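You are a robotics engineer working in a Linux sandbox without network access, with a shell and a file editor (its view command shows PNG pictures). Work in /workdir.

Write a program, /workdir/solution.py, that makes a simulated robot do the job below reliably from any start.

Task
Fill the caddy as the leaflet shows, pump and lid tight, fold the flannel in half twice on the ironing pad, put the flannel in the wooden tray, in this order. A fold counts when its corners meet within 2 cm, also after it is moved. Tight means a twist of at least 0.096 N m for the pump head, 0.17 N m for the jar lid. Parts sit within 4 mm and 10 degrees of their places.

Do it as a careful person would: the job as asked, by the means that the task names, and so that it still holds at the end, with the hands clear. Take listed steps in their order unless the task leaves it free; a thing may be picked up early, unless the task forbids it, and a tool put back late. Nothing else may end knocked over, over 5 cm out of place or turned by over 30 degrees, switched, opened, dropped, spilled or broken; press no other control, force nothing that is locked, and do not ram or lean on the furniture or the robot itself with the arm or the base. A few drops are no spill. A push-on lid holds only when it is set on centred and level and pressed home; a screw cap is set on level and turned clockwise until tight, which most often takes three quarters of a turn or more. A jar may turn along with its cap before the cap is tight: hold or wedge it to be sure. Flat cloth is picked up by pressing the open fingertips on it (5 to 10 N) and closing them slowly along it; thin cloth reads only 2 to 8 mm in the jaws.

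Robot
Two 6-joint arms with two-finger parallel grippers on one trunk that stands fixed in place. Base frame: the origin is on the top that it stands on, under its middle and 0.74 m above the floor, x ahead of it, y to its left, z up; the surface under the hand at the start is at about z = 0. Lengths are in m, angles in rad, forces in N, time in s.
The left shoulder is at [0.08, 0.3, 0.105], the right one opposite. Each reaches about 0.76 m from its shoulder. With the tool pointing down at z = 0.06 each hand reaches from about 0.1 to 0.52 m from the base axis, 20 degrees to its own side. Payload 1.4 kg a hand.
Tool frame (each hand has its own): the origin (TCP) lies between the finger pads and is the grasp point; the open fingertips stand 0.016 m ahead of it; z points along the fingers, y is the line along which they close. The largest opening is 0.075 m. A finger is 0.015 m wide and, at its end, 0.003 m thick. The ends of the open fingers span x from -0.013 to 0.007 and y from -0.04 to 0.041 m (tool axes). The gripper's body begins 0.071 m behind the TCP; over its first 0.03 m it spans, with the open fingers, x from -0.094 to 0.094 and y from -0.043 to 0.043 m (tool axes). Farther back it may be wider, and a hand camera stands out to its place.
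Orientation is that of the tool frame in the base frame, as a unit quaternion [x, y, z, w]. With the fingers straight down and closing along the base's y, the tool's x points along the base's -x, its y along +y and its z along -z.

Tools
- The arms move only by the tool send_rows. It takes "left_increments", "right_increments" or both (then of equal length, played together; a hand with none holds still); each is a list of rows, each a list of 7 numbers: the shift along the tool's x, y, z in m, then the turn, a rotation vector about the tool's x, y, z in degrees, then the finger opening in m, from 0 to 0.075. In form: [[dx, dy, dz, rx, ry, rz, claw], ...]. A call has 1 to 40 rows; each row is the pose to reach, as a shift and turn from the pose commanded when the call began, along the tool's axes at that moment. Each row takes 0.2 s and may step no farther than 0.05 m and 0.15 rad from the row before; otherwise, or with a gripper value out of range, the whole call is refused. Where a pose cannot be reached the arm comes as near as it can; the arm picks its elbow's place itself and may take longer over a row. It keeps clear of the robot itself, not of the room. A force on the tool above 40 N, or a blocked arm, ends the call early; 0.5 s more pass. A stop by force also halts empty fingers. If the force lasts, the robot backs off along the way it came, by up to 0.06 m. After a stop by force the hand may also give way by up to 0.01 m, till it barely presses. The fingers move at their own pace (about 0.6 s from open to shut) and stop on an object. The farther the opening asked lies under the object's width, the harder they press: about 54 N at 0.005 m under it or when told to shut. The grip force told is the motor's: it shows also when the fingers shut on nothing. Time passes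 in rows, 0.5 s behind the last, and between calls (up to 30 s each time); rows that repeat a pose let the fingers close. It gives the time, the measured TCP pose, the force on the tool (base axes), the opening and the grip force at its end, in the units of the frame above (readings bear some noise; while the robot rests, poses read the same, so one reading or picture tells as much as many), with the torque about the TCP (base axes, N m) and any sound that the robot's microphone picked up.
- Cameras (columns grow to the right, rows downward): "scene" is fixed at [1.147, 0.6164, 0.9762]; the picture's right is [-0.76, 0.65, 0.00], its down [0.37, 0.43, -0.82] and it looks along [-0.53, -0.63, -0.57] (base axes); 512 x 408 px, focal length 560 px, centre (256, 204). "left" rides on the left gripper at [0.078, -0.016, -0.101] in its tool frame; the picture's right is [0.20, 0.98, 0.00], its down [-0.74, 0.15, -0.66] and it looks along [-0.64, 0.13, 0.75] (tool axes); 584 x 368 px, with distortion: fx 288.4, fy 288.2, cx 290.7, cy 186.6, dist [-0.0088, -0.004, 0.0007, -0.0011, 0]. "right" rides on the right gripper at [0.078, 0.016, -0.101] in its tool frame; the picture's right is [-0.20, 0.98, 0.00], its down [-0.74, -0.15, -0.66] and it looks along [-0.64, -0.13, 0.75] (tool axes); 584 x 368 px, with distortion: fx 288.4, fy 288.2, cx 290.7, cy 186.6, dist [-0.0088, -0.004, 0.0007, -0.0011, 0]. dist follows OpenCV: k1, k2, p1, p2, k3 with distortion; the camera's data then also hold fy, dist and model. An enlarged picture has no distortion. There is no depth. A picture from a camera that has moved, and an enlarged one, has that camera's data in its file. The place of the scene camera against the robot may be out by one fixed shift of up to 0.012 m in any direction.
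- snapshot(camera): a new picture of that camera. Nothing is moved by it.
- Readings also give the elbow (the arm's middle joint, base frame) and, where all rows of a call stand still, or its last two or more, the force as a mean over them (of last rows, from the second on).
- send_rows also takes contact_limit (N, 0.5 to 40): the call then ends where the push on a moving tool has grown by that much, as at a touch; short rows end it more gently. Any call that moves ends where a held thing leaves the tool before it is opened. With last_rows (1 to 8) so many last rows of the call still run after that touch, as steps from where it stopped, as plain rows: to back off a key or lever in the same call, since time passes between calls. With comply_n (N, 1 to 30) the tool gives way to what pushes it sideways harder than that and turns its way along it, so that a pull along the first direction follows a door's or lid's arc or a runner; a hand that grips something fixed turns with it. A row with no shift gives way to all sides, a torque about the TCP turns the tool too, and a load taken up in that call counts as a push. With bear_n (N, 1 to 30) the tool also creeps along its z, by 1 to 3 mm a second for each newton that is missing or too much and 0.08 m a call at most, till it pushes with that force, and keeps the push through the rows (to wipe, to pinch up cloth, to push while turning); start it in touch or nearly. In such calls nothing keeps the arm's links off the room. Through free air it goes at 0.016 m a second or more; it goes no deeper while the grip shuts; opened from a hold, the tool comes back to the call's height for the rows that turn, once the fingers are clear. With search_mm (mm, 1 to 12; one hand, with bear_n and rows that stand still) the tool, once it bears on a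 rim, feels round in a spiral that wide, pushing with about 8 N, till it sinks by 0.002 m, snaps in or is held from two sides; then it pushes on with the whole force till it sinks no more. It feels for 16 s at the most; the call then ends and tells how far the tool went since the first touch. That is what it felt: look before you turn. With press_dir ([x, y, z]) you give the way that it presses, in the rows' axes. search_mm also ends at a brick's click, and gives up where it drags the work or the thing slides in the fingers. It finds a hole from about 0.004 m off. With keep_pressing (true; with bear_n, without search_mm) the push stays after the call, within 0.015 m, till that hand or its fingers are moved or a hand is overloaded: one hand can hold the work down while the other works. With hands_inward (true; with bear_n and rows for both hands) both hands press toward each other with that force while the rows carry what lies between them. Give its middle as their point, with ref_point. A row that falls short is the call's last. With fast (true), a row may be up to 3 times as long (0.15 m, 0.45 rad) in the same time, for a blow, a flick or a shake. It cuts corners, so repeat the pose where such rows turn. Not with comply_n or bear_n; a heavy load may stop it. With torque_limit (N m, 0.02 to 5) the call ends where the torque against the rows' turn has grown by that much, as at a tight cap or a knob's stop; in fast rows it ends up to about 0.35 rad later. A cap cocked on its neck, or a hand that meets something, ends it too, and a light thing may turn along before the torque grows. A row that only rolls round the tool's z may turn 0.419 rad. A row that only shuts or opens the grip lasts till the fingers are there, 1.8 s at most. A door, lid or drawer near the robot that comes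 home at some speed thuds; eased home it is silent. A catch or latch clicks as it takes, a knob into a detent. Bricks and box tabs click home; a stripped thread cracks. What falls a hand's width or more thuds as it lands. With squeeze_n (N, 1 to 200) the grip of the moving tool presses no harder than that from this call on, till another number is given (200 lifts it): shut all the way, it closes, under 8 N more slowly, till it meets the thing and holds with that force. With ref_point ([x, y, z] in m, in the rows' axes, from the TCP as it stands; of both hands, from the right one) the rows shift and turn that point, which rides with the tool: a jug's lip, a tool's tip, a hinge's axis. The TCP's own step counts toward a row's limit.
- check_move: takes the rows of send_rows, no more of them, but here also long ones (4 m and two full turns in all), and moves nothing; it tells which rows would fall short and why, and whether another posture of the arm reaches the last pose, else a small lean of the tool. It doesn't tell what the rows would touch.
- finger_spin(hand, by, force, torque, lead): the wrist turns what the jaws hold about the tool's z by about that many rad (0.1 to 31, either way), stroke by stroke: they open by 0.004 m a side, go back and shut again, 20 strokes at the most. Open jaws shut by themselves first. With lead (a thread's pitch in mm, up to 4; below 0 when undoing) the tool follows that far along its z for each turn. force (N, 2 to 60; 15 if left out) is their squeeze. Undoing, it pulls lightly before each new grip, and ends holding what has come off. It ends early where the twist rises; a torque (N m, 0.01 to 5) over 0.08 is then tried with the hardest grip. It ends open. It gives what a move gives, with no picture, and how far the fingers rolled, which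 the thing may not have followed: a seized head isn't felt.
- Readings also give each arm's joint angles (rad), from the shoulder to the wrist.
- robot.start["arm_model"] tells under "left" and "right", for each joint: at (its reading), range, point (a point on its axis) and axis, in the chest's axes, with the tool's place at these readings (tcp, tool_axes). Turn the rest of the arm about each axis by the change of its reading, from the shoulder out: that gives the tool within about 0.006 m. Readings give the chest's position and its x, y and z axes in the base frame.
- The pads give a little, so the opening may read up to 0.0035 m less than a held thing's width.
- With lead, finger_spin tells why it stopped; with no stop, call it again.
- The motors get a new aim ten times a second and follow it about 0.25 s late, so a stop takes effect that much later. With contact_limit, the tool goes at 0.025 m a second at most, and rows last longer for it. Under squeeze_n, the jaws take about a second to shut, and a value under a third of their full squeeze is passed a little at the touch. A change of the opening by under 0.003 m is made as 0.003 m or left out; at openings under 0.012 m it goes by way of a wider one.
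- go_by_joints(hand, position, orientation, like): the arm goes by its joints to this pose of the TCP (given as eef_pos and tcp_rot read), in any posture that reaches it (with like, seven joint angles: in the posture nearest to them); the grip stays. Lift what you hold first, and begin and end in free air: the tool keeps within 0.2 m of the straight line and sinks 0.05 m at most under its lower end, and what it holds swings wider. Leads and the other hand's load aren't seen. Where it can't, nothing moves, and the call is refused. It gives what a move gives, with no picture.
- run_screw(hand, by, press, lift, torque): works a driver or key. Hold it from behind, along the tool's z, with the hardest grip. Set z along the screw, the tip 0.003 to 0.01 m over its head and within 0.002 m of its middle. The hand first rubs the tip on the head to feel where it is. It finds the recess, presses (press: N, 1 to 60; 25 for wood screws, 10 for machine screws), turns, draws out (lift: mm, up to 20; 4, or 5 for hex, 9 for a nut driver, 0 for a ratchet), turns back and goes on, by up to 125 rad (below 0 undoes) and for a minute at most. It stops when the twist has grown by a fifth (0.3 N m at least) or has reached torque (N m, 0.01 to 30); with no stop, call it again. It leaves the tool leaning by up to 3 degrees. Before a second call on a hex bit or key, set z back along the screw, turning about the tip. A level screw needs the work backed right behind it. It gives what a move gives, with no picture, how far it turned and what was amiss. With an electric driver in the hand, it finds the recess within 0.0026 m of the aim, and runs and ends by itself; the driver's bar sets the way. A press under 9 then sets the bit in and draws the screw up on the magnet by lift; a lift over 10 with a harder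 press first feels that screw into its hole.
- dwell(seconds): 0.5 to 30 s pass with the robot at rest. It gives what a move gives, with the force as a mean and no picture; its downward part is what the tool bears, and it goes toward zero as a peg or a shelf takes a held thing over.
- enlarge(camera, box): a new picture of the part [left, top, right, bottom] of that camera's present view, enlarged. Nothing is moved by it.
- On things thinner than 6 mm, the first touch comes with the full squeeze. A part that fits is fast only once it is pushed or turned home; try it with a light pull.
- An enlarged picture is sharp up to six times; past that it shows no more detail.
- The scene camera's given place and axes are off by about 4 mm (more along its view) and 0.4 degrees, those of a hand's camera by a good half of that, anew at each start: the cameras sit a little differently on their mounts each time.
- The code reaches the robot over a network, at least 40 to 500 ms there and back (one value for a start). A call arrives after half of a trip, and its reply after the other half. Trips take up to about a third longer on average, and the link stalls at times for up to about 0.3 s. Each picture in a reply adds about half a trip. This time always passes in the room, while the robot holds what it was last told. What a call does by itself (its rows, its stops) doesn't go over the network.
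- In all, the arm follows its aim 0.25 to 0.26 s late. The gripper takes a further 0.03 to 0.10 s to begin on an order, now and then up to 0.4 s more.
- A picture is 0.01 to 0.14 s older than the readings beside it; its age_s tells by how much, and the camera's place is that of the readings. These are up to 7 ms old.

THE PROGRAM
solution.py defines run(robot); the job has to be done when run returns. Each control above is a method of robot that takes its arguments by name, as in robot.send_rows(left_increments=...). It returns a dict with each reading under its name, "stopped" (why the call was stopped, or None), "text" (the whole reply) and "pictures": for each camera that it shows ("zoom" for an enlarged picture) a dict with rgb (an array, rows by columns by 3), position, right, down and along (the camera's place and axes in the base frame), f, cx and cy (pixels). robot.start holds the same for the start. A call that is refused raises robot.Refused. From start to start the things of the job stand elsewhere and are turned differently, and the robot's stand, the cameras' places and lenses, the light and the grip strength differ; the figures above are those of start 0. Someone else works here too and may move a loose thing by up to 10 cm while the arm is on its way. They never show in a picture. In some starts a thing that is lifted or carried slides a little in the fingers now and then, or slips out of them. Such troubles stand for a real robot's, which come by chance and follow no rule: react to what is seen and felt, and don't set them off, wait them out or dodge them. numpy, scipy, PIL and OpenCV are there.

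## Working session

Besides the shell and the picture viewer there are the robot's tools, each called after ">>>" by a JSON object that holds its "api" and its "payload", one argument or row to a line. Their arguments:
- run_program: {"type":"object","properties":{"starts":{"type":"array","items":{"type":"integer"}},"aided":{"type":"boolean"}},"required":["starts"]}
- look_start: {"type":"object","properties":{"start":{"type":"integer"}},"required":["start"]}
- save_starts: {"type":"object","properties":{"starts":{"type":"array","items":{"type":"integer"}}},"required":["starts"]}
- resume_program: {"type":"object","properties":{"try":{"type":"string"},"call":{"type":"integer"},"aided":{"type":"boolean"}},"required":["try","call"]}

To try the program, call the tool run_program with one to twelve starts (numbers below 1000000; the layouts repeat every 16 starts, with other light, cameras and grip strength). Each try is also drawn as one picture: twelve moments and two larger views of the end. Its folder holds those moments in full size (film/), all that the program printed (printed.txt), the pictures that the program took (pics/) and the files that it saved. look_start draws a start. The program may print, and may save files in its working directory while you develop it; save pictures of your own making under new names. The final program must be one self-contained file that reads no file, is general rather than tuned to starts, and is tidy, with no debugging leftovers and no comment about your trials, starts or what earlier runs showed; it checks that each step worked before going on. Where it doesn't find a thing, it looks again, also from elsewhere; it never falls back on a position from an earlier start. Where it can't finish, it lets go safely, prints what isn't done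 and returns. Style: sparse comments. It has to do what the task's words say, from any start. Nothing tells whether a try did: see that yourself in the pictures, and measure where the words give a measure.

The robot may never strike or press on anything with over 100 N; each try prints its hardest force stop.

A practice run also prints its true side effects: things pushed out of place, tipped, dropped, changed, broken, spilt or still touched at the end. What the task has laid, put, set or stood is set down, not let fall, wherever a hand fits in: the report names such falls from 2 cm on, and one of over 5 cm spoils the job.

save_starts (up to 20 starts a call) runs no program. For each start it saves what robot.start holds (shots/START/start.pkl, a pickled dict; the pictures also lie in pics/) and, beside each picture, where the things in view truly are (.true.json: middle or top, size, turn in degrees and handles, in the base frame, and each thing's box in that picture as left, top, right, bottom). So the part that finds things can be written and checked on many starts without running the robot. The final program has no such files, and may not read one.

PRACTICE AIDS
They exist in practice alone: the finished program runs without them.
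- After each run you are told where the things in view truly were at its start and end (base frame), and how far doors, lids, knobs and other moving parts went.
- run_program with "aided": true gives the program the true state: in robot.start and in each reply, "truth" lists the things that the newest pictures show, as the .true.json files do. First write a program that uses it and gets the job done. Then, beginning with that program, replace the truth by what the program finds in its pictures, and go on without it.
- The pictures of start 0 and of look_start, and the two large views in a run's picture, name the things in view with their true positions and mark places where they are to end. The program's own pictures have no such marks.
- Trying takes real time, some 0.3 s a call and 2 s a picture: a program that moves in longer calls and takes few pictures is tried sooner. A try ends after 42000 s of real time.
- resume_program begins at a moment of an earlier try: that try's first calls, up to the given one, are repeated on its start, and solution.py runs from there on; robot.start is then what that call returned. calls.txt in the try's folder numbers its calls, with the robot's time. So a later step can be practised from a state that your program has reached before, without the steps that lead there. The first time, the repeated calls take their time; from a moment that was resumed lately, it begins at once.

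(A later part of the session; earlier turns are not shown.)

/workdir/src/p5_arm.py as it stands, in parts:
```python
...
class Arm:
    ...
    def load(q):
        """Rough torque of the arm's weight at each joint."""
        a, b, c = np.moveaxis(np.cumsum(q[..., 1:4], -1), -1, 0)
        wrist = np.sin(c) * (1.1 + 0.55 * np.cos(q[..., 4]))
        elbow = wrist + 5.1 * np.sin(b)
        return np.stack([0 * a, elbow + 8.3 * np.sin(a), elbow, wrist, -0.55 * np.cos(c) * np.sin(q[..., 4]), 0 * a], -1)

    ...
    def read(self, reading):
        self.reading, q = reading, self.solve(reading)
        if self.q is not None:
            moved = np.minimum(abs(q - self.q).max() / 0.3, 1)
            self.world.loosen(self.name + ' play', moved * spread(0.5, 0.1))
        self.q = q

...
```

```bash
cd /workdir; f(){ awk -v a=$2 -v b=$3 '{n=substr($1,2)+0} n>=a&&n<=b' runs/042_start$1/log.txt | cut -c1-260; }; echo 96; f 96 207 226; echo 97; f 97 127 136;  echo 102; f 102 144 166
```

```text
96
[207 361] look#42 cpu 0.3  lid7 dis6 hol6 tea7 soa7 blo10 sha9 pum7 fin10 || cad9 lea10 bot8 pum8 ERR bottle[2 4 0] jar[1 4 0] holder[ 1  4 -1] tealight[2 5 0] shade[ 1  4 -1] dish[1 5 0] rest[2 4 0] soap[2 5 0] lid[1 4 0] caddy[2 4 0] block[2 4 0]
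[207 361] > sweep pump
[207 361] < sweep 0.3490658503988659 Grip(m11.0 pitch22 yaw-125 side0 way[0. 0. 1.]) cpu 0.2
[207 361] > grasp pump
[208 366]    send_rows 19 {} r p[ 221.  -720.2  174.6] F[-0.8  1.6 -0.8] M[-0.03 -0.01  0.03] w69.8 g0  
[210 366] look#43 cpu 0.4  cad8 lea8 bot7 pum6 fin10 || cad10 fla10 pad9 lea10 bot9 lid9 dis8 res9 hol9 tea8 jar7 soa7 blo9 sha8 ERR bottle[2 4 0] jar[1 4 0] holder[ 1  4 -1] tealight[2 5 0] shade[ 1  4 -1] dish[1 5 0] rest[2 4 0] soap[2 5 0] lid[1 4 0] caddy[
[211 368]    send_rows 6 {} r p[ 221.8 -720.9  138.1] F[ 1.8 -1.8  0.9] M[ 0.    0.02 -0.04] w69.8 g0  
[211 368]    stroke0 miss [ 1.  -0.5 -0.6]
[213 368] look#44 cpu 0.2  cad9 lea7 bot6 pum5 fin10 || cad9 lea10 bot9 ERR bottle[2 4 0] jar[1 4 0] holder[ 1  4 -1] tealight[2 5 0] shade[ 1  4 -1] dish[1 5 0] rest[2 4 0] soap[2 5 0] lid[1 4 0] caddy[2 4 0] block[2 4 0]
[214 371]    send_rows 6 {} r p[ 219.9 -719.9  127.2] F[ 1.6 -2.8  1.4] M[ 0.02  0.05 -0.04] w69.8 g0  
[214 371]    stroke miss [ 0.2  0.5 -0.1]
[215 372]    send_rows 2 {'squeeze_n': 200} r p[ 218.9 -719.   126.2] F[ 0.4 -1.4 -0.3] M[0.01 0.06 0.02] w32.6 g55  
[215 372] @ GR [ 0.2  0.5 -0.1] -1.1
[215 372] < grasp True cpu 0.7
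[216 375]    send_rows 12 {} r p[ 221.2 -715.9  123.1] F[-3.6  7.3  3.3] M[-0.06 -0.11  0.22] w32.6 g54  
[217 377]    send_rows 5 {} r p[ 222.9 -716.   125.2] F[ 1.3 -0.7  0.1] M[ 0.08 -0.06  0.05] w32.5 g54  
[217 377] @ TW pump 20 N8 0.22 before 328 [240,-620]96
[217 377] > release bottle
[218 378]    send_rows 2 {} r p[ 222.1 -720.2  126.9] F[-1.6  1.  -1.8] M[ 0.02 -0.03  0.  ] w69.5 g0  
[219 380]    send_rows 6 {} r p[ 233.2 -709.6  168.5] F[-3.7  5.1 -3.8] M[ 0.   -0.1   0.01] w69.5 g0  
[219 380] < release None cpu 0.0
[220 382]    send_rows 3 {} r p[ 234.2 -708.8  199.3] F[ 1.5 -5.1  3.5] M[0.05 0.05 0.05] w69.5 g0  
[222 382] look#45 cpu 4.4  cad1 lea7 bot2 pum2 fin10 || cad2 lea10 bot2 pum3 ERR bottle[-24  10   0] jar[1 4 0] holder[ 1  4 -1] tealight[2 5 0] shade[ 1  4 -1] dish[1 5 0] rest[1 4 0] soap[2 5 0] lid[1 4 0] caddy[-10  10   0] block[2 4 0]
[222 382] > sweep pump
[222 382] < sweep 0.6108652381980153 Grip(m10.6 pitch15 yaw-105 side0 way[0.1 0.2 1. ]) cpu 0.1
[222 382] > grasp pump
[223 389]    send_rows 9 {} r p[ 222.5 -711.7  171.7] F[-2.5  4.6 -2. ] M[-0.02  0.01 -0.06] w69.5 g0  
[225 389] look#46 cpu 6.6 MOVED ['caddy'] cad3 lea6 lid8 fin9 || cad6 fla10 pad9 lea10 bot4 lid9 dis8 res10 hol9 tea8 jar7 soa7 blo9 sha8 pum4 ERR bottle[-19 201   0] jar[1 3 0] holder[ 1  4 -1] tealight[1 4 0] shade[ 1  4 -1] dish[1 5 0] rest[1 4 0] soap[1 4 
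[225 389] < grasp False cpu 6.7
97
[127 266] look#31 cpu 0.4  cad10 bot8 dis7 hol7 tea8 jar6 soa7 blo4 sha7 pum7 lid6 fin10 || cad10 lea9 bot9 blo3 pum8 ERR bottle[-9  5  0] jar[-10   8   0] holder[-9  7 -1] tealight[-10   8   0] shade[-10   8  -1] dish[-9  7  0] rest[-10   7   0] soap[-10   8 
[128 270]    send_rows 6 {} r p[ 143.2 -784.   136.4] F[ 0.  -6.8  1.5] M[ 0.02  0.03 -0.03] w69.7 g0  
[128 270]    stroke miss [ 0.7 -1.1  0.4]
[129 272]    send_rows 2 {'squeeze_n': 200} r p[ 143.3 -783.6  136. ] F[0.4 0.1 0.5] M[-0.05 -0.01  0.  ] w29.8 g53  
[129 272] @ GR [ 0.7 -1.1  0.4] 0.1
[129 272] < grasp True cpu 1.1
[130 280]    send_rows 37 {} r p[ 160.  -773.8  129.2] F[-5.1 10.8  2.7] M[-0.04 -0.01 -0.03] w29.8 g53  
[131 282]    send_rows 5 {} r p[ 163.  -781.7  134. ] F[ 3.5 -8.9  3.1] M[-0.07 -0.09  0.05] w29.8 g53  
[131 282] @ TW pump 145 N8 -0.03 before 143 [181,-667]91
[131 282] > release bottle
[132 283]    send_rows 2 {} r p[ 162.9 -782.   134.9] F[-1.6  2.7 -2.2] M[-0.2  -0.1   0.09] w69.8 g0  
[133 285]    send_rows 5 {} r p[ 182.3 -758.9  167.3] F[-1.9  1.  -1.4] M[0.05 0.   0.02] w69.8 g0  
[133 285] < release None cpu 0.0
[133 285] > sweep pump
[133 285] < sweep 2.5307274153917776 Grip(m10.2 pitch38 yaw-10 side0 way[0. 0. 1.]) cpu 0.1
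[133 285] > grasp pump
[134 292]    send_rows 28 {} r p[ 143.9 -781.8  183.4] F[ 1.7  9.5 -3.8] M[-0.03  0.06 -0.09] w69.8 g0  
[136 292] look#32 cpu 0.4  bot0 dis6 hol5 tea8 jar8 soa5 blo4 sha7 pum4 lid6 fin10 || cad5 fla10 pad10 lea10 bot1 dis9 res10 hol8 tea7 jar6 soa10 blo5 sha7 pum4 lid9 ERR bottle[-10  12   0] jar[-10   8   0] holder[-9  7 -1] tealight[-10   8   0] shade[-10   8 
102
[144 317] look#30 cpu 0.4  cad10 pad10 bot7 dis6 hol6 tea7 jar5 soa5 lid9 res9 blo10 pum7 fin10 || cad10 lea9 bot8 sha5 pum7 ERR bottle[-3  5  0] jar[-3  5  0] holder[-3  5 -1] tealight[-2  6  0] shade[-216  -12   -1] dish[-2  6  0] rest[-3  5  0] soap[-2  6 -
[145 320]    send_rows 6 {} r p[ 213.  -734.   131.3] F[ 1.6 -2.8  1.1] M[ 0.    0.01 -0.02] w70.0 g0  
[145 320]    stroke miss [0.3 0.4 0.1]
[146 321]    send_rows 2 {'squeeze_n': 200} r p[ 213.  -733.6  131.2] F[ 1.  -1.5  0.9] M[0.   0.06 0.  ] w29.7 g59  
[146 321] @ GR [0.3 0.4 0.1] 0.1
[146 321] < grasp True cpu 4.2
[147 330]    send_rows 40 {} r p[ 226.1 -729.7  126.1] F[-2.4  2.6 17.3] M[0.16 0.16 0.27] w29.5 g59  
[148 331]    send_rows 1 {} r p[ 226.5 -733.6  126.1] F[-4.7  7.2 17.5] M[-0.29 -0.06 -0.12] w29.5 g59  
[149 333]    send_rows 8 {} r p[ 231.  -738.3  134. ] F[ 2.5 -5.1  0.6] M[-0.2  -0.07  0.05] w29.5 g58  
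[149 333] @ TW pump 150 N22 -0.12 before 313 [234,-624]92
[149 333] > release bottle
[150 334]    send_rows 2 {} r p[ 231.8 -741.2  136.4] F[-1.9  1.1 -1.9] M[-0.23 -0.12  0.01] w69.5 g0  
[151 336]    send_rows 6 {} r p[ 241.2 -716.9  176.5] F[ 2.9 -3.3  1.6] M[ 0.01  0.02 -0.04] w69.5 g0  
[151 336] < release None cpu 0.0
[152 337]    send_rows 4 {} r p[ 242.6 -713.6  204.2] F[ 1.2 -1.   1. ] M[ 0.02  0.02 -0.01] w69.5 g0  
[154 337] look#31 cpu 4.8  cad7 lea5 bot3 pum3 fin10 || cad3 lea9 bot5 sha5 pum3 ERR bottle[-10  17   0] jar[-3  5  0] holder[-3  5 -1] tealight[-2  6  0] shade[-216  -12   -1] dish[-2  6  0] rest[-3  5  0] soap[-2  6 -1] lid[-3  5  0] caddy[-6 15  0] block[-3
[154 337] > sweep pump
[154 337] < sweep 2.705260340591211 Grip(m7.3 pitch30 yaw-0 side0 way[-0.5  0.   0.9]) cpu 0.2
[154 337] > grasp pump
[155 349]    send_rows 30 {} r p[ 195.3 -728.9  167.6] F[ 0.2 -5.4  2.8] M[ 0.04 -0.02  0.04] w69.5 g0  
[157 349] look#32 cpu 12.9  cad2 fla10 pad10 bot1 dis7 hol6 tea7 jar5 soa5 lid4 res9 blo10 pum3 fin10 || cad5 fla10 pad9 tra10 lea9 bot8 dis7 hol7 tea8 jar6 soa7 lid8 res9 blo9 sha4 pum4 ERR bottle[-10  16   0] jar[-3  5  0] holder[-3  5 -1] tealight[-2  6  0]
[158 364]    send_rows 6 {} r p[ 208.6 -736.6  138.3] F[ 1.4 -9.   2.1] M[0.03 0.01 0.  ] w69.5 g0  
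[158 364]    stroke0 miss [ 1.5 -1.3 -1. ]
[160 364] look#33 cpu 3.3 MOVED ['caddy'] cad3 fla9 pad10 bot2 dis6 hol7 tea7 jar5 soa5 lid3 res9 blo10 pum3 fin10 || cad7 lea8 bot1 sha5 pum3 ERR bottle[-20   6   0] jar[-3  5  0] holder[-3  5 -1] tealight[-2  6  0] shade[-216  -12   -1] dish[-2  6  0] rest[-
[161 369]    send_rows 2 {} r p[ 208.2 -736.   137.1] F[ 1.1 -3.  -0.6] M[0.01 0.01 0.01] w69.5 g0  
[162 371]    send_rows 5 {} r p[ 188.7 -734.2  176.9] F[-0.1  2.8 -2. ] M[-0.03  0.    0.  ] w69.5 g0  
[164 371] look#34 cpu 4.2  cad4 fla9 pad10 bot2 dis6 hol6 tea7 jar5 soa5 lid6 res9 blo10 pum4 fin10 || cad6 fla10 pad9 tra10 lea8 bot1 dis7 hol7 tea8 jar7 soa7 lid9 res9 blo9 sha4 pum4 ERR bottle[-20   6   0] jar[-3  5  0] holder[-3  5 -1] tealight[-2  6  0] s
[164 371] < grasp False cpu 20.7
[166 371] look#35 cpu 3.3  cad3 fla9 pad10 bot2 dis6 hol6 tea7 jar5 soa6 lid6 res9 blo9 pum4 fin10 || cad6 lea9 bot0 sha4 pum3 ERR bottle[-19   6   0] jar[-3  5  0] holder[-3  5 -1] tealight[-2  6  0] shade[-216  -12   -1] dish[-2  6  0] rest[-3  6  0] soap[-2
[166 371] > sweep pump
[166 371] < sweep 0.2617993877991494 Grip(m9.7 pitch22 yaw-135 side0 way[0.2 0.2 0.9]) cpu 0.1
[166 371] > sweep pump
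[166 371] < sweep 2.443460952792061 Grip(m10.1 pitch22 yaw-10 side0 way[-0.3  0.1  0.9]) cpu 0.2
[166 371] > grasp pump
```

```bash
cd /workdir; f(){ awk -v a=$2 -v b=$3 '{n=substr($1,2)+0} n>=a&&n<=b' runs/042_start$1/log.txt | cut -c1-${4:-230}; }; grep -n '@ T \|> install' runs/042_start100/log.txt | tail -8; grep -n '@ T \|> install' runs/042_start105/log.txt | tail -8; cat src/p4_map.py
```

```text
548:[363 669] @ T hold 669
549:[363 669] > install dish
620:[412 736] @ T dish 736
621:[412 736] > install rest
660:[439 772] @ T rest 772
661:[439 772] > install tealight
697:[463 810] @ T teal 810
698:[463 810] > install soap
599:[382 657] @ T hold 657
600:[382 657] > install dish
645:[412 704] @ T dish 704
646:[412 704] > install rest
719:[469 813] @ T rest 813
720:[469 813] > install tealight
758:[494 846] @ T teal 846
759:[494 846] > install soap
# ---------------------------------------------------------------- the map

ON_TABLE = spread((15, 15, 0.03), (0.02, 0.02, 6))
FAR = 0.03


def within(P, corners, margin):
    return ((P > corners.min(0) - margin) & (P < corners.max(0) + margin)).all(-1)


class Map:
    """Poses of things and cameras and the errors of the arms, with one covariance for all."""

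    def __init__(self):
        self.value, self.slot, self.parent, self.arms = {}, {}, {}, {}
        self.cov = np.zeros((0, 0))
        self.things = []

    def set(self, name, value, cov, parent=None):
        if name not in self.slot:
            self.slot[name] = slice(len(self.cov), len(self.cov) + 6)
            self.cov = np.pad(self.cov, (0, 6))
        at = self.slot[name]
        self.cov[at, :] = self.cov[:, at] = 0
        self.cov[at, at] = cov
        self.value[name], self.parent[name] = value, parent
        if name in SHAPES and name not in self.things:
            self.things.append(name)

    def forget(self, name):
        self.things = [other for other in self.things if name not in (other, self.parent[other])]

    def put(self, name, T, cov, parent=None):
        self.set(name, inv(self[parent]) @ T if parent else T, cov, parent)

    def loosen(self, name, cov):
        self.cov[self.slot[name], self.slot[name]] += cov

    def state(self):
        return dict(self.value), self.cov.copy()

    def restore(self, state):
        self.value, self.cov = dict(state[0]), state[1].copy()

    def locate(self, name):
        """The pose in the room, and how it moves with the unknowns."""
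        if name is None:
            return np.eye(4), np.zeros((6, len(self.cov)))
        if name in self.arms:
            return self.arms[name].locate()
        T, J = self.locate(self.parent[name])
        T = T @ self.value[name]
        J[:, self.slot[name]] += adjoint(T)
        return T, J

    def __getitem__(self, name):
        return self.locate(name)[0]

    def doubt(self, name):
        """Covariance of a pose in its own axes."""
        T, J = self.locate(name)
        J = adjoint(inv(T)) @ J
        return J @ self.cov @ J.T

    def distance(self, P, allow, mover=None):
        """How far the points are from the table, the things and the rest of the robot, up to FAR, plus allowances."""
        flat = P.reshape(-1, 3)
        post = np.hypot(flat[:, 0], flat[:, 1]) - np.interp(flat[:, 2], (0.03, 0.08), (0.055, 0.025))
        d = np.minimum(np.minimum(flat[:, 2], post), FAR)
        layers = {}
        for name in self.things:
            if allow.get(name, 0) < 1 and self.parent[name] not in self.arms:
                T, shape = self[name], SHAPES[name]
                corners = carry(T, shape.points)
                low, high = corners.min(0) - FAR - abs(shape.radii).max(), corners.max(0) + FAR + abs(shape.radii).max()
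                layer = int(high[2] / 0.05) + 1
                if layer not in layers:
                    index = np.flatnonzero(flat[:, 2] < 0.05 * layer)
                    layers[layer] = index, flat[index, 0], flat[index, 1]
                index, x, y = layers[layer]
                near = index[(x > low[0]) & (x < high[0]) & (y > low[1]) & (y < high[1])]
                d[near] = np.minimum(d[near], shape.distance(carry(inv(T), flat[near]), name == 'tray') + allow.get(name, 0))
        for pieces in (arm.pieces() for arm in self.arms.values() if mover not in (None, arm)):
            index = np.flatnonzero(within(flat, np.vstack(pieces), 2 * FAR))
            for piece in pieces * bool(len(index)):
                near = index[within(flat[index], piece, 2 * FAR)]
                d[near] = np.minimum(d[near], convex(piece)(flat[near]) - 12 * MM)
        return d.reshape(P.shape[:-1])

    def aim(self, view):
        """Gives the view its pose and tint; masks the arms, and the flannel once it has no known shape."""
        view.T, view.covered = self[view.camera], False
        for arm in self.arms.values():
            own = view.camera == arm.lens
            doubt = 2 * self.cov[self.slot[arm.lens]][2].max() ** 0.5 if own else 0.8 * np.trace(self.doubt(arm.name)[:3, :3]) ** 0.5
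            view.covered = view.covered | view.cover(arm.pieces(own), 2 * MM + doubt)
        view.mask = view.covered | view.cloth & ('flannel' not in self.things)
        tints = [np.zeros((8, 3))]
        for name in self.things:
            uv = view.project(carry(self[name], SHAPES[name].patches))
            tints.append(view.look_up(view.image, uv[view.shows(uv)]) - SHAPES[name].colour)
        view.tint = np.median(np.vstack(tints), 0)

    def in_sight(self, view):
        """Per thing, the edge points that nothing hides."""
        poses = {name: self[name] for name in self.things}
        eye, seen = place_of(view.T), {}
        for name, T in poses.items():
            P = carry(T, SHAPES[name].outline(place_of(inv(T) @ view.T)))
            index = np.flatnonzero(view.shows(view.project(P)))
            for other, To in poses.items():
                if len(index):
                    back = inv(To)
                    index = index[~SHAPES[other].hides(carry(back, P[index]), carry(back, eye[None])[0])]
            if len(index) >= 6:
                seen[name] = index
        return seen

    def models(self, view):
        for name, index in view.seen.items():
            yield (name, SHAPES[name], index) + self.locate(name)
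        for arm in self.arms.values():
            if view.camera == arm.lens and not arm.gripping and arm.width > 0.045:
                J = arm.locate()[1]
                for T in arm.fingers(self[arm.name], arm.width):
                    yield 'fingers', FINGER_EDGES, slice(None), T, J

    def fit(self, views, delta=None):
        """Iterated Kalman update on the edges in the views; notes in each how well the things match."""
        prior, information = dict(self.value), inv(self.cov)
        delta = np.zeros(len(self.cov)) if delta is None else delta
        for step, width in enumerate((1, 1, 0.7, 0.5, 0.3, 0.15, 0, 0, None)):
            for name, value in prior.items():
                change = delta[self.slot[name]]
                self.value[name] = value + change if value.ndim == 1 else value @ small(change)
            if width is None:
                break
            H, b = information.copy(), -information @ delta
            for view in views:
                if step in (0, 4):
                    self.aim(view)
                    view.seen = self.in_sight(view)
                view.T, lens = self.locate(view.camera)
                view.match = {}
                for name, shape, index, T, J in self.models(view):
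                    P = carry(T, shape.outline(place_of(inv(T) @ view.T), index))
                    probes = np.stack([0 * P + X, 0 * P + Y, 0 * P + Z, shape.tangents[index] @ T[:3, :3].T])
                    uv = view.project(P)
                    slopes = (view.project(P + 1e-5 * probes) - uv) / 1e-5
                    normal = unit(slopes[3])[:, ::-1] * [-1, 1]
                    G = (slopes[:3] * normal).sum(-1).T
                    A, J = np.c_[G, np.cross(P, G)], J - lens
                    unsure = np.sqrt(((A @ (J @ self.cov @ J.T)) * A).sum(1).mean())
                    span = int(2.5 + width * min(2 + 2.5 * unsure, 7))
                    offset, strength = view.find_edges(uv, normal, span)
                    noise = np.hypot(0.6, shape.rough * norm(G, axis=1))
                    weight = strength / (1 + (2.5 * offset / (noise * span)) ** 2) ** 1.5 / (2 * noise) ** 2
                    H += J.T @ ((A.T * weight) @ A) @ J
                    b += J.T @ (A.T @ (weight * offset))
                    view.match[name] = (abs(offset) < 1.5 * noise) * np.minimum(2 * strength, 1)
            delta = delta + np.linalg.solve(H, b)
        self.cov = inv(H)
        self.cov = (self.cov + self.cov.T) / 2
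        for view in views:
            view.T = self[view.camera]

    def align(self, view):
        """A first guess for fit, when the camera's pose is too uncertain for it."""
        self.aim(view)
        T, J = self.locate(view.camera)
        J = adjoint(inv(T)) @ J
        cov = J @ self.cov @ J.T + spread(0.5, 0.1)
        sure = inv(cov)
        seen = {name: index[::max(2, len(index) // 60)] for name, index in self.in_sight(view).items()
                if self.parent[name] not in self.arms and name != 'leaflet'}
        if not seen:
            return None
        P = np.vstack([carry(inv(T) @ self[name], SHAPES[name].points[index]) for name, index in seen.items()])
        flow = ((view.pixels(carry(small(1e-5 * np.eye(6)), P)) - view.pixels(P)) / 1e-5).reshape(6, -1)

        def rate(twists, blur):
            back, merit = inv(T @ small(twists)), -0.004 * (twists @ sure * twists).sum(1)
            for name, index in seen.items():
                at = back @ self[name]
                merit += len(index) / len(P) * (view.edge_evidence(SHAPES[name], at, blur, index)
                                                + 0.1 * blur * view.colour_evidence(SHAPES[name], at))
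            return merit

        def step(twists, scale):
            stride = inv(4 * sure + flow @ flow.T / len(P) / (4 * scale) ** 2)
            return twists + RANDOM.multivariate_normal(np.zeros(6), stride, len(twists))

        guesses = RANDOM.multivariate_normal(np.zeros(6), 1.5 * cov, 2500)
        return self.cov @ J.T @ sure @ anneal(rate, guesses, step, (6, 5, 4, 3, 3, 2, 2, 1))[0]

    def overlap(self, name, T):
        """Whether the thing, at each of the poses, would be inside another one."""
        P, inside = carry(T, SHAPES[name].patches[::2]), np.zeros(len(T), bool)
        for other in self.things:
            To, shape = self[other], SHAPES[other]
            if name not in (other, self.parent[other]):
                near = norm(place_of(T) - place_of(To), axis=1) < 1.5 * (shape.size + SHAPES[name].size)
                inside[near] |= (shape.distance(carry(inv(To), P[near]), False) < -MM).any(-1)
        return inside

    def search(self, name, views, guesses, scatter, index=None):
        """The pose near the guesses at which the views show the thing best, and its merit."""
        shape = SHAPES[name]
        index = slice(None, None, max(1, len(shape.points) // 100)) if index is None else index
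        scatter = np.array(scatter) * ([1] * 5 + [shape.period > 0])
        quarters = shape.period > 0 and name not in ('flannel', 'leaflet')

        for view in views:
            self.aim(view)
            view.mask = view.covered | view.cloth & (name != 'flannel')
            view.mask |= view.cover([carry(self[other], SHAPES[other].outline(place_of(inv(self[other]) @ view.T)))
                                     for other in self.things if SHAPES[other].size < 0.1
                                     and other not in (name, self.parent.get(name)) and self.parent[other] != name], -MM)

        def colour(T, cap):
            return sum(np.minimum(view.colour_evidence(shape, inv(view.T) @ T), cap) for view in views)

        def rate(T, blur):
            edges = sum(view.edge_evidence(shape, inv(view.T) @ T, blur, index) for view in views)
            return edges + colour(T, 0.12 * blur + 0.1) - 2 * (T[:, 2, 3] < MM) * self.overlap(name, T)

        def step(T, scale):
            twists = RANDOM.normal(size=(len(T), 6)) * scatter * scale * RANDOM.uniform(0.2, 1, (len(T), 1))
            twists[::7, 5] += (scale > 0.3) * quarters * RANDOM.integers(4, size=len(T[::7])) * np.pi / 2
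            return T @ small(twists)

        guesses = guesses[np.argsort(-colour(guesses, 1))[:3000]]
        return anneal(rate, guesses[np.argsort(self.overlap(name, guesses), kind='stable')[:900]], step)

    def search_table(self, name, views, about, reach, swing=np.pi):
        """The same for a thing that stands on the table, within reach of a pose."""
        shape = SHAPES[name]
        twists = RANDOM.uniform(-1, 1, (15000, 6)) * [reach, reach, 0, 0, 0, swing * (shape.period > 0)]
        step = 5 * MM + 0.1 * shape.size
        about = shift(place_of(about) * [1, 1, 0]) @ turn(Z, yaw_of(about))
        return self.search(name, views, about @ small(twists), (step, step, 0, 0, 0, step / shape.size))
```

```bash
cd /workdir; sed -n 621,697p runs/042_start100/log.txt | sed 's/ERR.*\(dish[^]]*\]\) *\(rest[^]]*\]\)\?.*/ERR \1 \2/' | cut -c1-200 | grep -v 'stroke\|CKPT'; cat > /tmp/t.py <<'E'
import pickle,sys,glob,numpy as np
f=sys.argv[1]
for k in range(int(sys.argv[2]),int(sys.argv[3])+1):
    d=pickle.load(open('%s/look%03d.pkl'%(f,k),'rb'))
    print(k,' '.join('%s%s y%.0f t%.1f'%(n.split()[-1],(np.array(t['centre'])*1000).round(1),t['yaw'],t['tilt']) for n,t in d['truth'].items() if any(a in n for a in sys.argv[4:])))
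E
```

```text
[412 736] > install rest
[412 736] > plan rest
[412 736] < plan Grip(m11.6 pitch0 yaw0 side0 way[0. 0. 1.]) None cpu 0.2
[412 736] > grasp rest
[413 738]    send_rows 6 {} r p[ 336.5 -470.4   70.1] F[-0.7 -1.4  0.7] M[0.01 0.   0.05] w57.3 g0  
[415 738] look#90 cpu 0.4  cad10 fla10 pad10 res9 tea2 soa10 blo9 sha4 fin10 || cad9 fla10 pad10 lea10 bot8 lid9 dis10 res10 hol8 tea7 jar10 soa10 blo9 sha9 pum8 ERR dish[8 1 0] rest[8 1 0]
[416 741]    send_rows 6 {} r p[ 335.5 -472.4   38.9] F[ 0.9 -1.5  1.7] M[ 0.04  0.06 -0.05] w57.3 g0  
[418 741] look#91 cpu 0.2  cad9 fla10 pad9 dis9 res9 soa4 blo8 sha3 fin10 || cad9 pad10 dis10 blo10 sha10 ERR dish[8 1 0] rest[8 1 0]
[419 743]    send_rows 6 {} r p[ 334.8 -471.    21.4] F[ 3.8 -2.4  1.5] M[ 0.07  0.04 -0.1 ] w57.3 g0  
[420 745]    send_rows 2 {'squeeze_n': 35} r p[ 334.  -470.9   20.9] F[-1.3  0.1  0.5] M[-0.02  0.    0.03] w44.0 g33  
[420 745] @ GR [-0.6 -0.1 -1.3] -1.8
[420 745] < grasp True cpu 0.7
[421 746]    send_rows 4 {} r p[ 333.2 -471.    33.5] F[-0.5 -0.8 -0.6] M[-0.05 -0.08 -0.03] w44.0 g34  
[421 746] > bring
[422 749]    send_rows 9 {} r p[ 223.6 -512.8   63.1] F[ 1.7 -1.5  0.1] M[-0.01 -0.01 -0.02] w44.0 g34  
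[424 749] look#92 cpu 0.8  cad9 fla10 pad8 bot0 lid6 dis7 res8 hol6 tea7 jar7 soa7 blo10 sha3 || cad9 fla10 pad10 lea10 bot9 lid9 dis9 hol9 tea8 jar10 soa10 blo9 sha9 pum8 ERR dish[8 1 0] rest[ 8  1 -
[425 752]    send_rows 6 {} r p[ 220.4 -512.    55.9] F[ 0.4 -0.9  0.4] M[-0.01  0.05 -0.03] w44.0 g34  
[427 752] look#93 cpu 0.6  cad9 fla10 pad10 lid7 dis6 res9 hol6 tea5 jar8 blo9 sha3 || cad9 fla10 lea8 lid10 dis8 hol9 ERR dish[8 1 0] rest[8 1 0]
[428 755]    send_rows 6 {} r p[ 219.7 -511.6   48.2] F[-0.7  1.  -0.1] M[ 0.04  0.04 -0.05] w44.0 g34  
[429 756]    send_rows 6 {} r p[ 220.6 -510.9   41.3] F[1.1 0.9 5.2] M[ 0.1   0.1  -0.01] w44.0 g33  
[430 764]    send_rows 34 {} r p[ 219.4 -510.8   42.3] F[ 0.1 -1.   0.9] M[ 0.02 -0.03  0.05] w44.0 g34  
[430 764]    stirred [0.5 0.8 4. ]
[432 764] look#94 cpu 1.8  cad10 fla10 pad10 lid6 dis5 res9 hol6 tea3 jar7 blo4 sha1 || cad9 fla10 lea9 lid9 dis7 hol9 ERR dish[8 0 0] rest[12  1 -5]
[433 768]    send_rows 6 {} r p[ 217.7 -511.    41.5] F[ 0.7 -0.8 -0.6] M[-0.07  0.01 -0.02] w44.0 g34  
[435 768] look#95 cpu 0.3  cad9 fla10 pad10 lid7 dis5 res9 hol5 tea6 jar9 soa4 blo9 sha3 || cad8 fla10 pad10 lea9 lid10 dis4 hol9 ERR dish[8 0 0] rest[11  1 -4]
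[435 768] @ LOW rest s1 ok [1,0,0] t1 [226,-615]91
[435 768] < bring None cpu 3.9
[435 768] > release dish
[436 770]    send_rows 2 {} r p[ 218.2 -510.4   41.1] F[ 0.3  0.5 -0.2] M[-0.03  0.02  0.  ] w52.1 g0  
[437 772]    send_rows 5 {} r p[ 218.9 -511.2   83.9] F[-0.2  0.3 -1.2] M[ 0.    0.01 -0.02] w52.1 g0  
[437 772] < release None cpu 0.0
[439 772] look#96 cpu 0.4  cad8 fla10 pad8 bot0 lid6 dis7 res7 hol6 tea6 jar8 soa5 blo10 sha6 fin9 || cad8 fla10 pad10 lea9 lid10 dis8 res5 hol9 ERR dish[8 1 0] rest[11  1 -4]
[439 772] < install None cpu 5.3
[439 772] @ T rest 772
[439 772] > install tealight
[439 772] > plan tealight
[439 772] < plan Grip(m11.2 pitch0 yaw-135 side0 way[0. 0. 1.]) None cpu 0.5
[439 772] > grasp tealight
[440 779]    send_rows 26 {} r p[ 410.7 -561.1   73.4] F[ 3.1 -3.2  1.2] M[0.03 0.05 0.05] w49.0 g0  
[442 779] look#97 cpu 0.4  cad9 pad9 lea9 bot1 lid4 dis7 res4 tea5 jar6 blo8 sha9 fin9 || cad9 fla10 pad8 lea10 bot9 lid9 dis9 res6 hol8 tea7 jar9 soa10 blo9 sha9 pum8 ERR dish[8 0 0] rest[10  1 -4]
[443 781]    send_rows 6 {} r p[ 412.2 -561.3   41.4] F[ 1.2 -1.4  0.4] M[ 0.02  0.04 -0.08] w49.0 g0  
[445 781] look#98 cpu 0.2  cad10 lea8 dis7 res5 tea6 blo8 sha10 fin10 || pad10 tea10 soa9 blo10 sha7 ERR dish[8 0 0] rest[10  1 -4]
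[446 784]    send_rows 6 {} r p[ 411.7 -560.7   24.2] F[ 0.2 -0.2  0.1] M[ 0.02  0.06 -0.01] w49.0 g0  
[447 786]    send_rows 2 {'squeeze_n': 12} r p[ 411.9 -561.    23.5] F[-0.6  0.7  0.2] M[-0.02  0.03  0.  ] w36.0 g13  
[447 786] @ GR [-0.2 -0.1  0. ] -0.7
[447 786] < grasp True cpu 0.8
[448 787]    send_rows 2 {} r p[ 411.1 -560.6   34.1] F[-0.9  0.6 -2. ] M[-0.01  0.    0.04] w36.0 g13  
[448 787] > bring
[449 794]    send_rows 32 {} r p[ 226.3 -582.3   83.6] F[-0.2  1.  -0.1] M[ 0.03  0.05 -0.04] w36.0 g13  
[451 794] look#99 cpu 0.7  cad8 fla9 pad9 tra10 bot9 lid9 dis7 res8 hol8 tea9 jar7 blo9 sha1 || cad9 fla10 pad9 lea10 bot10 lid9 dis9 res7 hol9 jar9 soa10 blo9 sha9 pum9 ERR dish[8 0 0] rest[10  1 -4]
[452 797]    send_rows 6 {} r p[ 224.5 -583.6   77.5] F[-0.6  1.4  0.7] M[0.05 0.   0.02] w36.0 g13  
[454 797] look#100 cpu 1.5  cad9 fla9 pad9 tra10 bot8 lid8 dis8 res8 hol8 tea9 jar4 blo8 sha1 || cad8 lea10 bot10 lid8 dis9 res7 hol9 jar8 blo10 pum8 ERR dish[8 1 0] rest[10  2 -4]
[455 800]    send_rows 6 {} r p[ 222.3 -584.4   68.3] F[ 0.8 -0.3  0.8] M[ 0.05  0.   -0.04] w36.0 g13  
[456 802]    send_rows 6 {} r p[ 222.6 -582.4   56.6] F[-0.6  1.5  4.1] M[-0.09 -0.03  0.  ] w36.0 g13  
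[457 804]    send_rows 6 {} r p[ 223.  -583.1   57.5] F[ 0.4 -1.   0.1] M[ 0.01  0.03 -0.03] w36.0 g13  
[459 804] look#101 cpu 2.3  cad9 fla10 pad8 tra10 bot8 lid8 dis7 res8 hol8 tea10 jar7 blo8 sha0 || cad9 lea10 bot10 lid8 dis8 res6 hol10 jar8 blo10 pum8 ERR dish[8 1 0] rest[10  2 -4]
[459 804] @ LOW teal s0 ok [-2,-3,-3] t5 [226,-615]91
[459 804] < bring None cpu 4.8
[459 804] > release holder
[460 808]    send_rows 2 {} r p[ 223.2 -583.1   57.4] F[ 2.2 -0.1  0. ] M[0.04 0.03 0.02] w45.0 g0  
[461 810]    send_rows 5 {} r p[ 223.7 -581.8  101.2] F[ 0.4 -1.3 -1.1] M[-0.04 -0.01  0.01] w45.0 g0  
[461 810] < release None cpu 0.0
[463 810] look#102 cpu 0.4  cad8 fla9 pad9 tra10 bot8 lid8 dis8 res7 hol7 tea8 jar4 blo9 sha3 || cad9 lea10 bot10 lid9 dis8 res6 hol8 tea8 jar9 blo10 pum8 ERR dish[8 1 0] rest[10  1 -4]
[463 810] < install None cpu 6.6
[463 810] @ T teal 810
```

```bash
cd /workdir; python /tmp/t.py runs/042_start100 92 97 rest dish; grep -n 'look#' runs/042_start105/log.txt | awk -F'[ :]' '$1>646 && $1<720 {print $4}' | tr '\n' ' '; sed -n 646,719p runs/042_start105/log.txt | grep 'stirred\|LOW\|look#' | sed 's/cpu.* \(res[0-9]*\) .*||.*ERR.*\(dish[^]]*\]\) *\(rest[^]]*\]\)\?.*/\1 ERR \2 \3/' | cut -c1-120; grep -n "'dish'\|'rest'" src/p2_shapes.py
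```

```text
92 dish[ 222. -512.   14.] y-89 t0.0 rest[ 225. -514.   50.] y92 t1.0
93 dish[ 222. -512.   14.] y-89 t0.0 rest[ 222. -513.   42.] y91 t1.0
94 dish[ 223. -512.   14.] y-89 t0.0 rest[ 220. -512.   29.] y91 t7.0
95 dish[ 223. -512.   14.] y-89 t0.0 rest[ 220. -512.   29.] y91 t3.0
96 dish[ 223. -512.   14.] y-89 t0.0 rest[ 220. -512.   28.] y90 t4.0
97 dish[ 223. -512.   14.] y-89 t0.0 rest[ 220. -512.   28.] y90 t4.0
look#85 look#86 look#87 look#88 look#89 look#90 look#91 look#92 look#93 look#94 look#95 look#96 look#97 look#98 look#99 [415 709] look#85 cpu 0.4  cad8 fla10 pad10 dis9 res9 hol8 tea1 soa8 blo10 sha6 fin10 || cad9 fla10 pad10 lea10 bot8 lid
[418 711] look#86 cpu 0.3  cad8 fla10 pad10 dis8 res9 hol9 soa3 blo10 sha5 fin10 || cad10 pad10 dis10 hol8 blo10 sha9 ER
[424 719] look#87 cpu 0.5  cad9 fla10 pad9 lid7 dis7 res9 hol7 tea6 jar7 soa2 blo10 sha9 || cad9 fla10 pad10 lea10 bot8 
[427 722] look#88 cpu 0.4  cad9 fla10 pad10 lid7 dis8 res10 hol7 tea4 jar9 soa1 blo10 sha10 || cad9 fla10 pad10 lea6 lid
[430 734]    stirred [1.7 0.3 3.7]
[432 734] look#89 cpu 2.1  cad9 fla10 pad9 lid8 dis6 res10 hol6 tea4 jar9 blo10 sha7 || cad9 fla10 pad10 lea8 lid9 hol9 
[433 744]    stirred [-1.   0.3  5.2]
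[435 744] look#90 cpu 2.3  cad9 fla9 pad9 lid8 dis7 res10 hol7 tea5 jar9 soa3 blo10 sha9 || cad9 fla10 pad10 lea9 lid10 
[436 754]    stirred [-1.   2.4  2.1]
[438 754] look#91 cpu 0.4  cad9 fla10 pad9 lid8 dis5 res10 hol7 tea5 jar9 soa7 blo9 sha7 || cad9 fla10 pad10 lid9 dis5 r
[438 754] @ LOW rest s3 FAIL [-1,3,3] t1 [177,-652]87
[442 758] look#92 cpu 0.4  cad9 fla10 pad9 lid8 dis6 res10 hol8 tea6 jar9 soa5 blo10 sha8 || cad9 fla10 pad10 lid9 dis4 
[445 770]    stirred [1.8 0.3 3.1]
[447 770] look#93 cpu 0.4  cad9 fla10 pad9 lid8 dis6 res10 hol7 tea6 jar9 soa7 blo10 sha8 || cad8 fla10 pad10 lid9 dis4 
[448 778]    stirred [0.5 2.8 4.1]
[450 778] look#94 cpu 2.2  cad9 fla10 pad10 lid8 dis7 res10 hol7 tea7 jar9 soa7 blo9 sha8 || cad8 fla10 pad10 lid9 dis6 
[451 788]    stirred [1.8 1.1 5.1]
[453 788] look#95 cpu 0.4  cad8 fla10 pad10 lid8 dis4 res10 hol7 tea8 jar8 soa6 blo9 sha8 || cad9 fla10 pad10 lid9 dis6 
[453 788] @ LOW rest s3 FAIL [2,1,5] t1 [177,-652]87
[457 792] look#96 cpu 0.4  cad9 fla10 pad9 lid8 dis4 res10 hol7 tea7 jar9 soa6 blo9 sha7 || cad9 fla10 pad10 lid9 dis6 r
[460 804]    stirred [1.5 1.1 5.1]
[462 804] look#97 cpu 2.2  cad9 fla10 pad10 lid8 dis3 res10 hol7 tea7 jar9 soa7 blo10 sha8 || cad9 fla10 pad10 lid9 dis5
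[465 809] look#98 cpu 0.7  cad9 fla10 pad10 lid8 dis4 res10 hol7 tea7 jar9 soa6 blo10 sha8 || cad9 fla10 pad10 lid9 dis6
[465 809] @ LOW rest s1 ok [1,10,1] t0 [177,-652]87
[469 813] look#99 cpu 0.4  cad10 fla10 pad10 bot10 lid8 dis7 res5 hol7 tea6 jar9 soa6 blo10 sha7 fin10 || cad9 fla10 pad
180:    'dish': Shape(
184:    'rest': Shape(
```

View /workdir/runs/042_start100/look094.jpg

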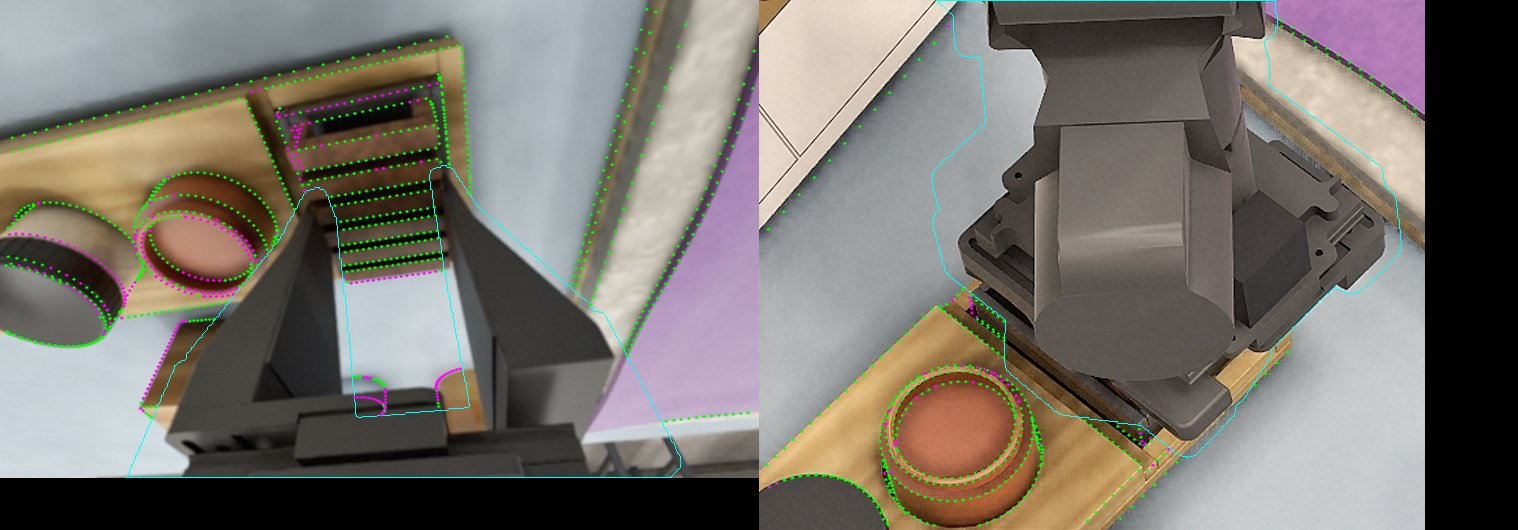

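```bash
cd /workdir; sed -n 176,192p src/p2_shapes.py; cat > /tmp/t.py <<'E'
exec(open('/workdir/dev/lib.py').read())
import pickle,sys
f=sys.argv[1]
for k in range(int(sys.argv[2]),int(sys.argv[3])+1):
    d=pickle.load(open('%s/look%03d.pkl'%(f,k+1),'rb'));t0=pickle.load(open('%s/look%03d.pkl'%(f,k),'rb'))['truth']
    print(k,' '.join('%s%s y%.0f t%.0f'%(n.split()[-1],(np.array(t['centre'])*1000).round().astype(int),t['yaw'],t['tilt']) for n,t in t0.items() if any(a in n for a in sys.argv[4:])))
E
python /tmp/t.py runs/042_start105 87 99 rest dish;  sed -n 646,719p runs/042_start105/log.txt | grep 'look#' | sed 's/cpu.*ERR.*\(dish[^]]*\]\) *\(rest[^]]*\]\)\?.*\(caddy[^]]*\]\).*/ERR \1 \2 \3/' | cut -c1-120; cat dev/lib.py; cat dev/devutil.py
```

```text
        [wall(19, 1, 15), ring(19, 0), ring(18.5, 15.2)], [cylinder(19, 0, 15.2)], [], (205, 79, 70), ring(11, 15)),
    'shade': Shape(
        [wall(25.5, 1, 54), ring(25.5, 0), ring(25.5, 55), ring(23.3, 55)],
        [cylinder(25.5, 0, 55)], [cylinder(23.3, -5, 60)], (145, 117, 78), np.vstack([ring(23, 12), ring(23, 40)])),
    'dish': Shape(
        [rect(27.5, -39.5, 39.5, 16), rect(27.5, -39.5, 39.5, 0), posts(27.5, 39.5, 1, 15),
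         rect(23.5, -35.5, 35.5, 16), rect(23.5, -35.5, 35.5, 10.5)],
        [box(27.5, -39.5, 39.5, 0, 16)], [box(23.5, -35.5, 35.5, 10.5, 30)], (100, 98, 96), period=180),
    'rest': Shape(
        [rect(22.5, y, y + 8, 16) for y in SLATS] + [posts(22.5, 34.5, 1, 15)]
        + [line((x, -34.5, 0), (x, 34.5, 0)) for x in (-22.5, 22.5)],
        [box(22.5, -34.5, 34.5, 0, 11)] + [box(22.5, y, y + 8, 5, 16) for y in SLATS], [], (105, 68, 48), period=180),
    'soap': Shape(
        [rect(15, -26.5, 26.5, 6, 6), rect(15, -26.5, 26.5, 15, 6), posts(15, 26.5, 6, 15, 6)],
        [box(21, -32.5, 32.5, 0, 21, 6)], [], (248, 235, 160), period=180),
    'block': Shape(
        [rect(26, -26, 26, 54), rect(26, -26, 26, 0), posts(26, 26, 1, 53)],
87 dish[ 181 -549   14] y-94 t0 rest[ 184 -549   49] y86 t0
88 dish[ 181 -549   14] y-94 t0 rest[ 182 -550   41] y86 t1
89 dish[ 184 -551   14] y-94 t0 rest[ 180 -551   29] y86 t7
90 dish[ 184 -550   14] y-94 t0 rest[ 181 -549   30] y85 t8
91 dish[ 183 -549   14] y-93 t0 rest[ 182 -548   28] y87 t1
92 dish[ 183 -549   14] y-93 t0 rest[ 180 -550   42] y87 t1
93 dish[ 182 -551   14] y-94 t0 rest[ 178 -552   29] y86 t4
94 dish[ 182 -552   14] y-94 t0 rest[ 181 -551   29] y86 t1
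95 dish[ 183 -552   14] y-94 t0 rest[ 182 -553   29] y86 t1
96 dish[ 183 -552   14] y-94 t0 rest[ 183 -552   41] y86 t1
97 dish[ 183 -552   14] y-94 t0 rest[ 181 -552   30] y85 t7
98 dish[ 183 -552   14] y-94 t0 rest[ 181 -552   30] y85 t2
99 dish[ 183 -552   14] y-94 t0 rest[ 182 -552   28] y86 t4
[415 709] look#85 cpu 0.4  cad8 fla10 pad10 dis9 res9 hol8 tea1 soa8 blo10 sha6 fin10 || cad9 fla10 pad10 lea10 bot8 lid
[418 711] look#86 cpu 0.3  cad8 fla10 pad10 dis8 res9 hol9 soa3 blo10 sha5 fin10 || cad10 pad10 dis10 hol8 blo10 sha9 ER
[424 719] look#87 cpu 0.5  cad9 fla10 pad9 lid7 dis7 res9 hol7 tea6 jar7 soa2 blo10 sha9 || cad9 fla10 pad10 lea10 bot8 
[427 722] look#88 cpu 0.4  cad9 fla10 pad10 lid7 dis8 res10 hol7 tea4 jar9 soa1 blo10 sha10 || cad9 fla10 pad10 lea6 lid
[432 734] look#89 cpu 2.1  cad9 fla10 pad9 lid8 dis6 res10 hol6 tea4 jar9 blo10 sha7 || cad9 fla10 pad10 lea8 lid9 hol9 
[435 744] look#90 cpu 2.3  cad9 fla9 pad9 lid8 dis7 res10 hol7 tea5 jar9 soa3 blo10 sha9 || cad9 fla10 pad10 lea9 lid10 
[438 754] look#91 cpu 0.4  cad9 fla10 pad9 lid8 dis5 res10 hol7 tea5 jar9 soa7 blo9 sha7 || cad9 fla10 pad10 lid9 dis5 r
[442 758] look#92 cpu 0.4  cad9 fla10 pad9 lid8 dis6 res10 hol8 tea6 jar9 soa5 blo10 sha8 || cad9 fla10 pad10 lid9 dis4 
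[447 770] look#93 cpu 0.4  cad9 fla10 pad9 lid8 dis6 res10 hol7 tea6 jar9 soa7 blo10 sha8 || cad8 fla10 pad10 lid9 dis4 
[450 778] look#94 cpu 2.2  cad9 fla10 pad10 lid8 dis7 res10 hol7 tea7 jar9 soa7 blo9 sha8 || cad8 fla10 pad10 lid9 dis6 
[453 788] look#95 cpu 0.4  cad8 fla10 pad10 lid8 dis4 res10 hol7 tea8 jar8 soa6 blo9 sha8 || cad9 fla10 pad10 lid9 dis6 
[457 792] look#96 cpu 0.4  cad9 fla10 pad9 lid8 dis4 res10 hol7 tea7 jar9 soa6 blo9 sha7 || cad9 fla10 pad10 lid9 dis6 r
[462 804] look#97 cpu 2.2  cad9 fla10 pad10 lid8 dis3 res10 hol7 tea7 jar9 soa7 blo10 sha8 || cad9 fla10 pad10 lid9 dis5
[465 809] look#98 cpu 0.7  cad9 fla10 pad10 lid8 dis4 res10 hol7 tea7 jar9 soa6 blo10 sha8 || cad9 fla10 pad10 lid9 dis6
[469 813] look#99 cpu 0.4  cad10 fla10 pad10 bot10 lid8 dis7 res5 hol7 tea6 jar9 soa6 blo10 sha7 fin10 || cad9 fla10 pad
import glob,pickle,json,time,sys,os
exec(''.join(open(f).read() for f in sorted(glob.glob('/workdir/src/p*.py'))))
exec(open('/workdir/dev/devutil.py').read())
import pickle,time,glob
np.set_printoptions(precision=4,suppress=True,linewidth=200)
NAMES={'dispenser bottle':'bottle','hand cream jar':'jar','tealight holder':'holder','red tealight':'tealight','amber glass shade':'shade','soap dish':'dish','slatted soap rest':'rest','honey soap':'soap','jar lid':'lid','bamboo caddy':'caddy','pump block':'block','ironing pad':'pad','wooden tray':'tray','caddy leaflet':'leaflet'}
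def truth_poses(things):
    P={}
    for t in things:
        n=NAMES.get(t['name'])
        if n:
            c=t.get('centre',t.get('top'));P[n]=shift([c[0],c[1],0])@turn(Z,np.radians(t['yaw']-(90 if n in('caddy','leaflet') else 0)))
        if n=='block': P['pump']=shift([c[0],c[1],0.054])@turn(Z,np.radians(t['yaw']-90))
    return P
def draw(w,view,sc=1.5,mask=True):
    im=cv2.resize(view.rgb[:,:,::-1],None,fx=sc,fy=sc,interpolation=cv2.INTER_CUBIC)
    im=(255*(im/255.)**0.8).astype(np.uint8)
    if mask:
        cs=cv2.findContours(view.mask.astype(np.uint8),cv2.RETR_LIST,cv2.CHAIN_APPROX_NONE)[0]
        cv2.drawContours(im,[((c+0.5)*sc).astype(np.int32) for c in cs],-1,(255,255,0),1)
    if not hasattr(view,'seen'): view.seen=w.in_sight(view)
    for name,shape,index,T,J in w.models(view):
        uv=view.project(carry(T,shape.outline(place_of(inv(T)@view.T),index)))
        m=getattr(view,'match',{}).get(name);m=np.ones(len(uv)) if m is None or len(m)!=len(uv) else m
        for u,k in zip(uv,m): cv2.circle(im,tuple((((u+0.5)*sc-0.5)*8).round().astype(int)),7,(0,255,0) if k>0.5 else (255,0,255),-1,cv2.LINE_AA,3)
    return im
def sheet(ims,cols):
    h=max(i.shape[0] for i in ims);w=max(i.shape[1] for i in ims);rows=-(-len(ims)//cols)
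    S=np.zeros((rows*h,cols*w,3),np.uint8)
    for k,i in enumerate(ims): S[k//cols*h:k//cols*h+i.shape[0],k%cols*w:k%cols*w+i.shape[1]]=i
    return S
class Fake:
    def __init__(s,start): s.start=start

def state_of(eyes):
    w=eyes.world
    return dict(world={k:v for k,v in vars(w).items() if k!='arms'},eyes={k:v for k,v in vars(eyes).items() if k not in('robot','world','whole')},
        arms={n:{k:({a:b for a,b in v.items() if a!='pictures'} if k=='reply' else v) for k,v in vars(a).items() if k not in('robot','world','body_skin')} for n,a in w.arms.items()})
def rebuild(d,robot=None,whole=None):
    w=Map();vars(w).update(d['world'])
    e=Eyes.__new__(Eyes);vars(e).update(d['eyes'],robot=robot,world=w,whole=whole and View(whole,'scene'))
    for n,v in d['arms'].items():
        a=Arm.__new__(Arm);vars(a).update(v,robot=robot,world=w,body_skin=np.vstack([skin(p,14) for p in hand_pieces(1 if n=='right' else -1)]));w.arms[n]=a
    return w,e,w.arms['right'],w.arms['left']
def load_look(folder,k):
    d=pickle.load(open('%s/look%03d.pkl'%(folder,k),'rb'));w,e,R,L=rebuild(d['state'])
    vs=[]
    for c,p in d['views']:
        calls=[int(l.split()[0]) for l in open(folder+'/calls.txt') if l.split()[-1] in('enlarge','snapshot')]
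        files=sorted([f for f in glob.glob(folder+'/pics/*.png') if '/000_' not in f],key=lambda f:int(f.split('/')[-1].split('_')[0]))
        fs=[files[calls.index(p['call'])-len(calls)]] if 'call' in p else [folder+'/pics/000_%s.png'%c.split()[0]]
        p['rgb']=cv2.imread(fs[0])[:,:,::-1];vs.append(View(p,c))
    return w,e,R,L,vs,d['truth']
```

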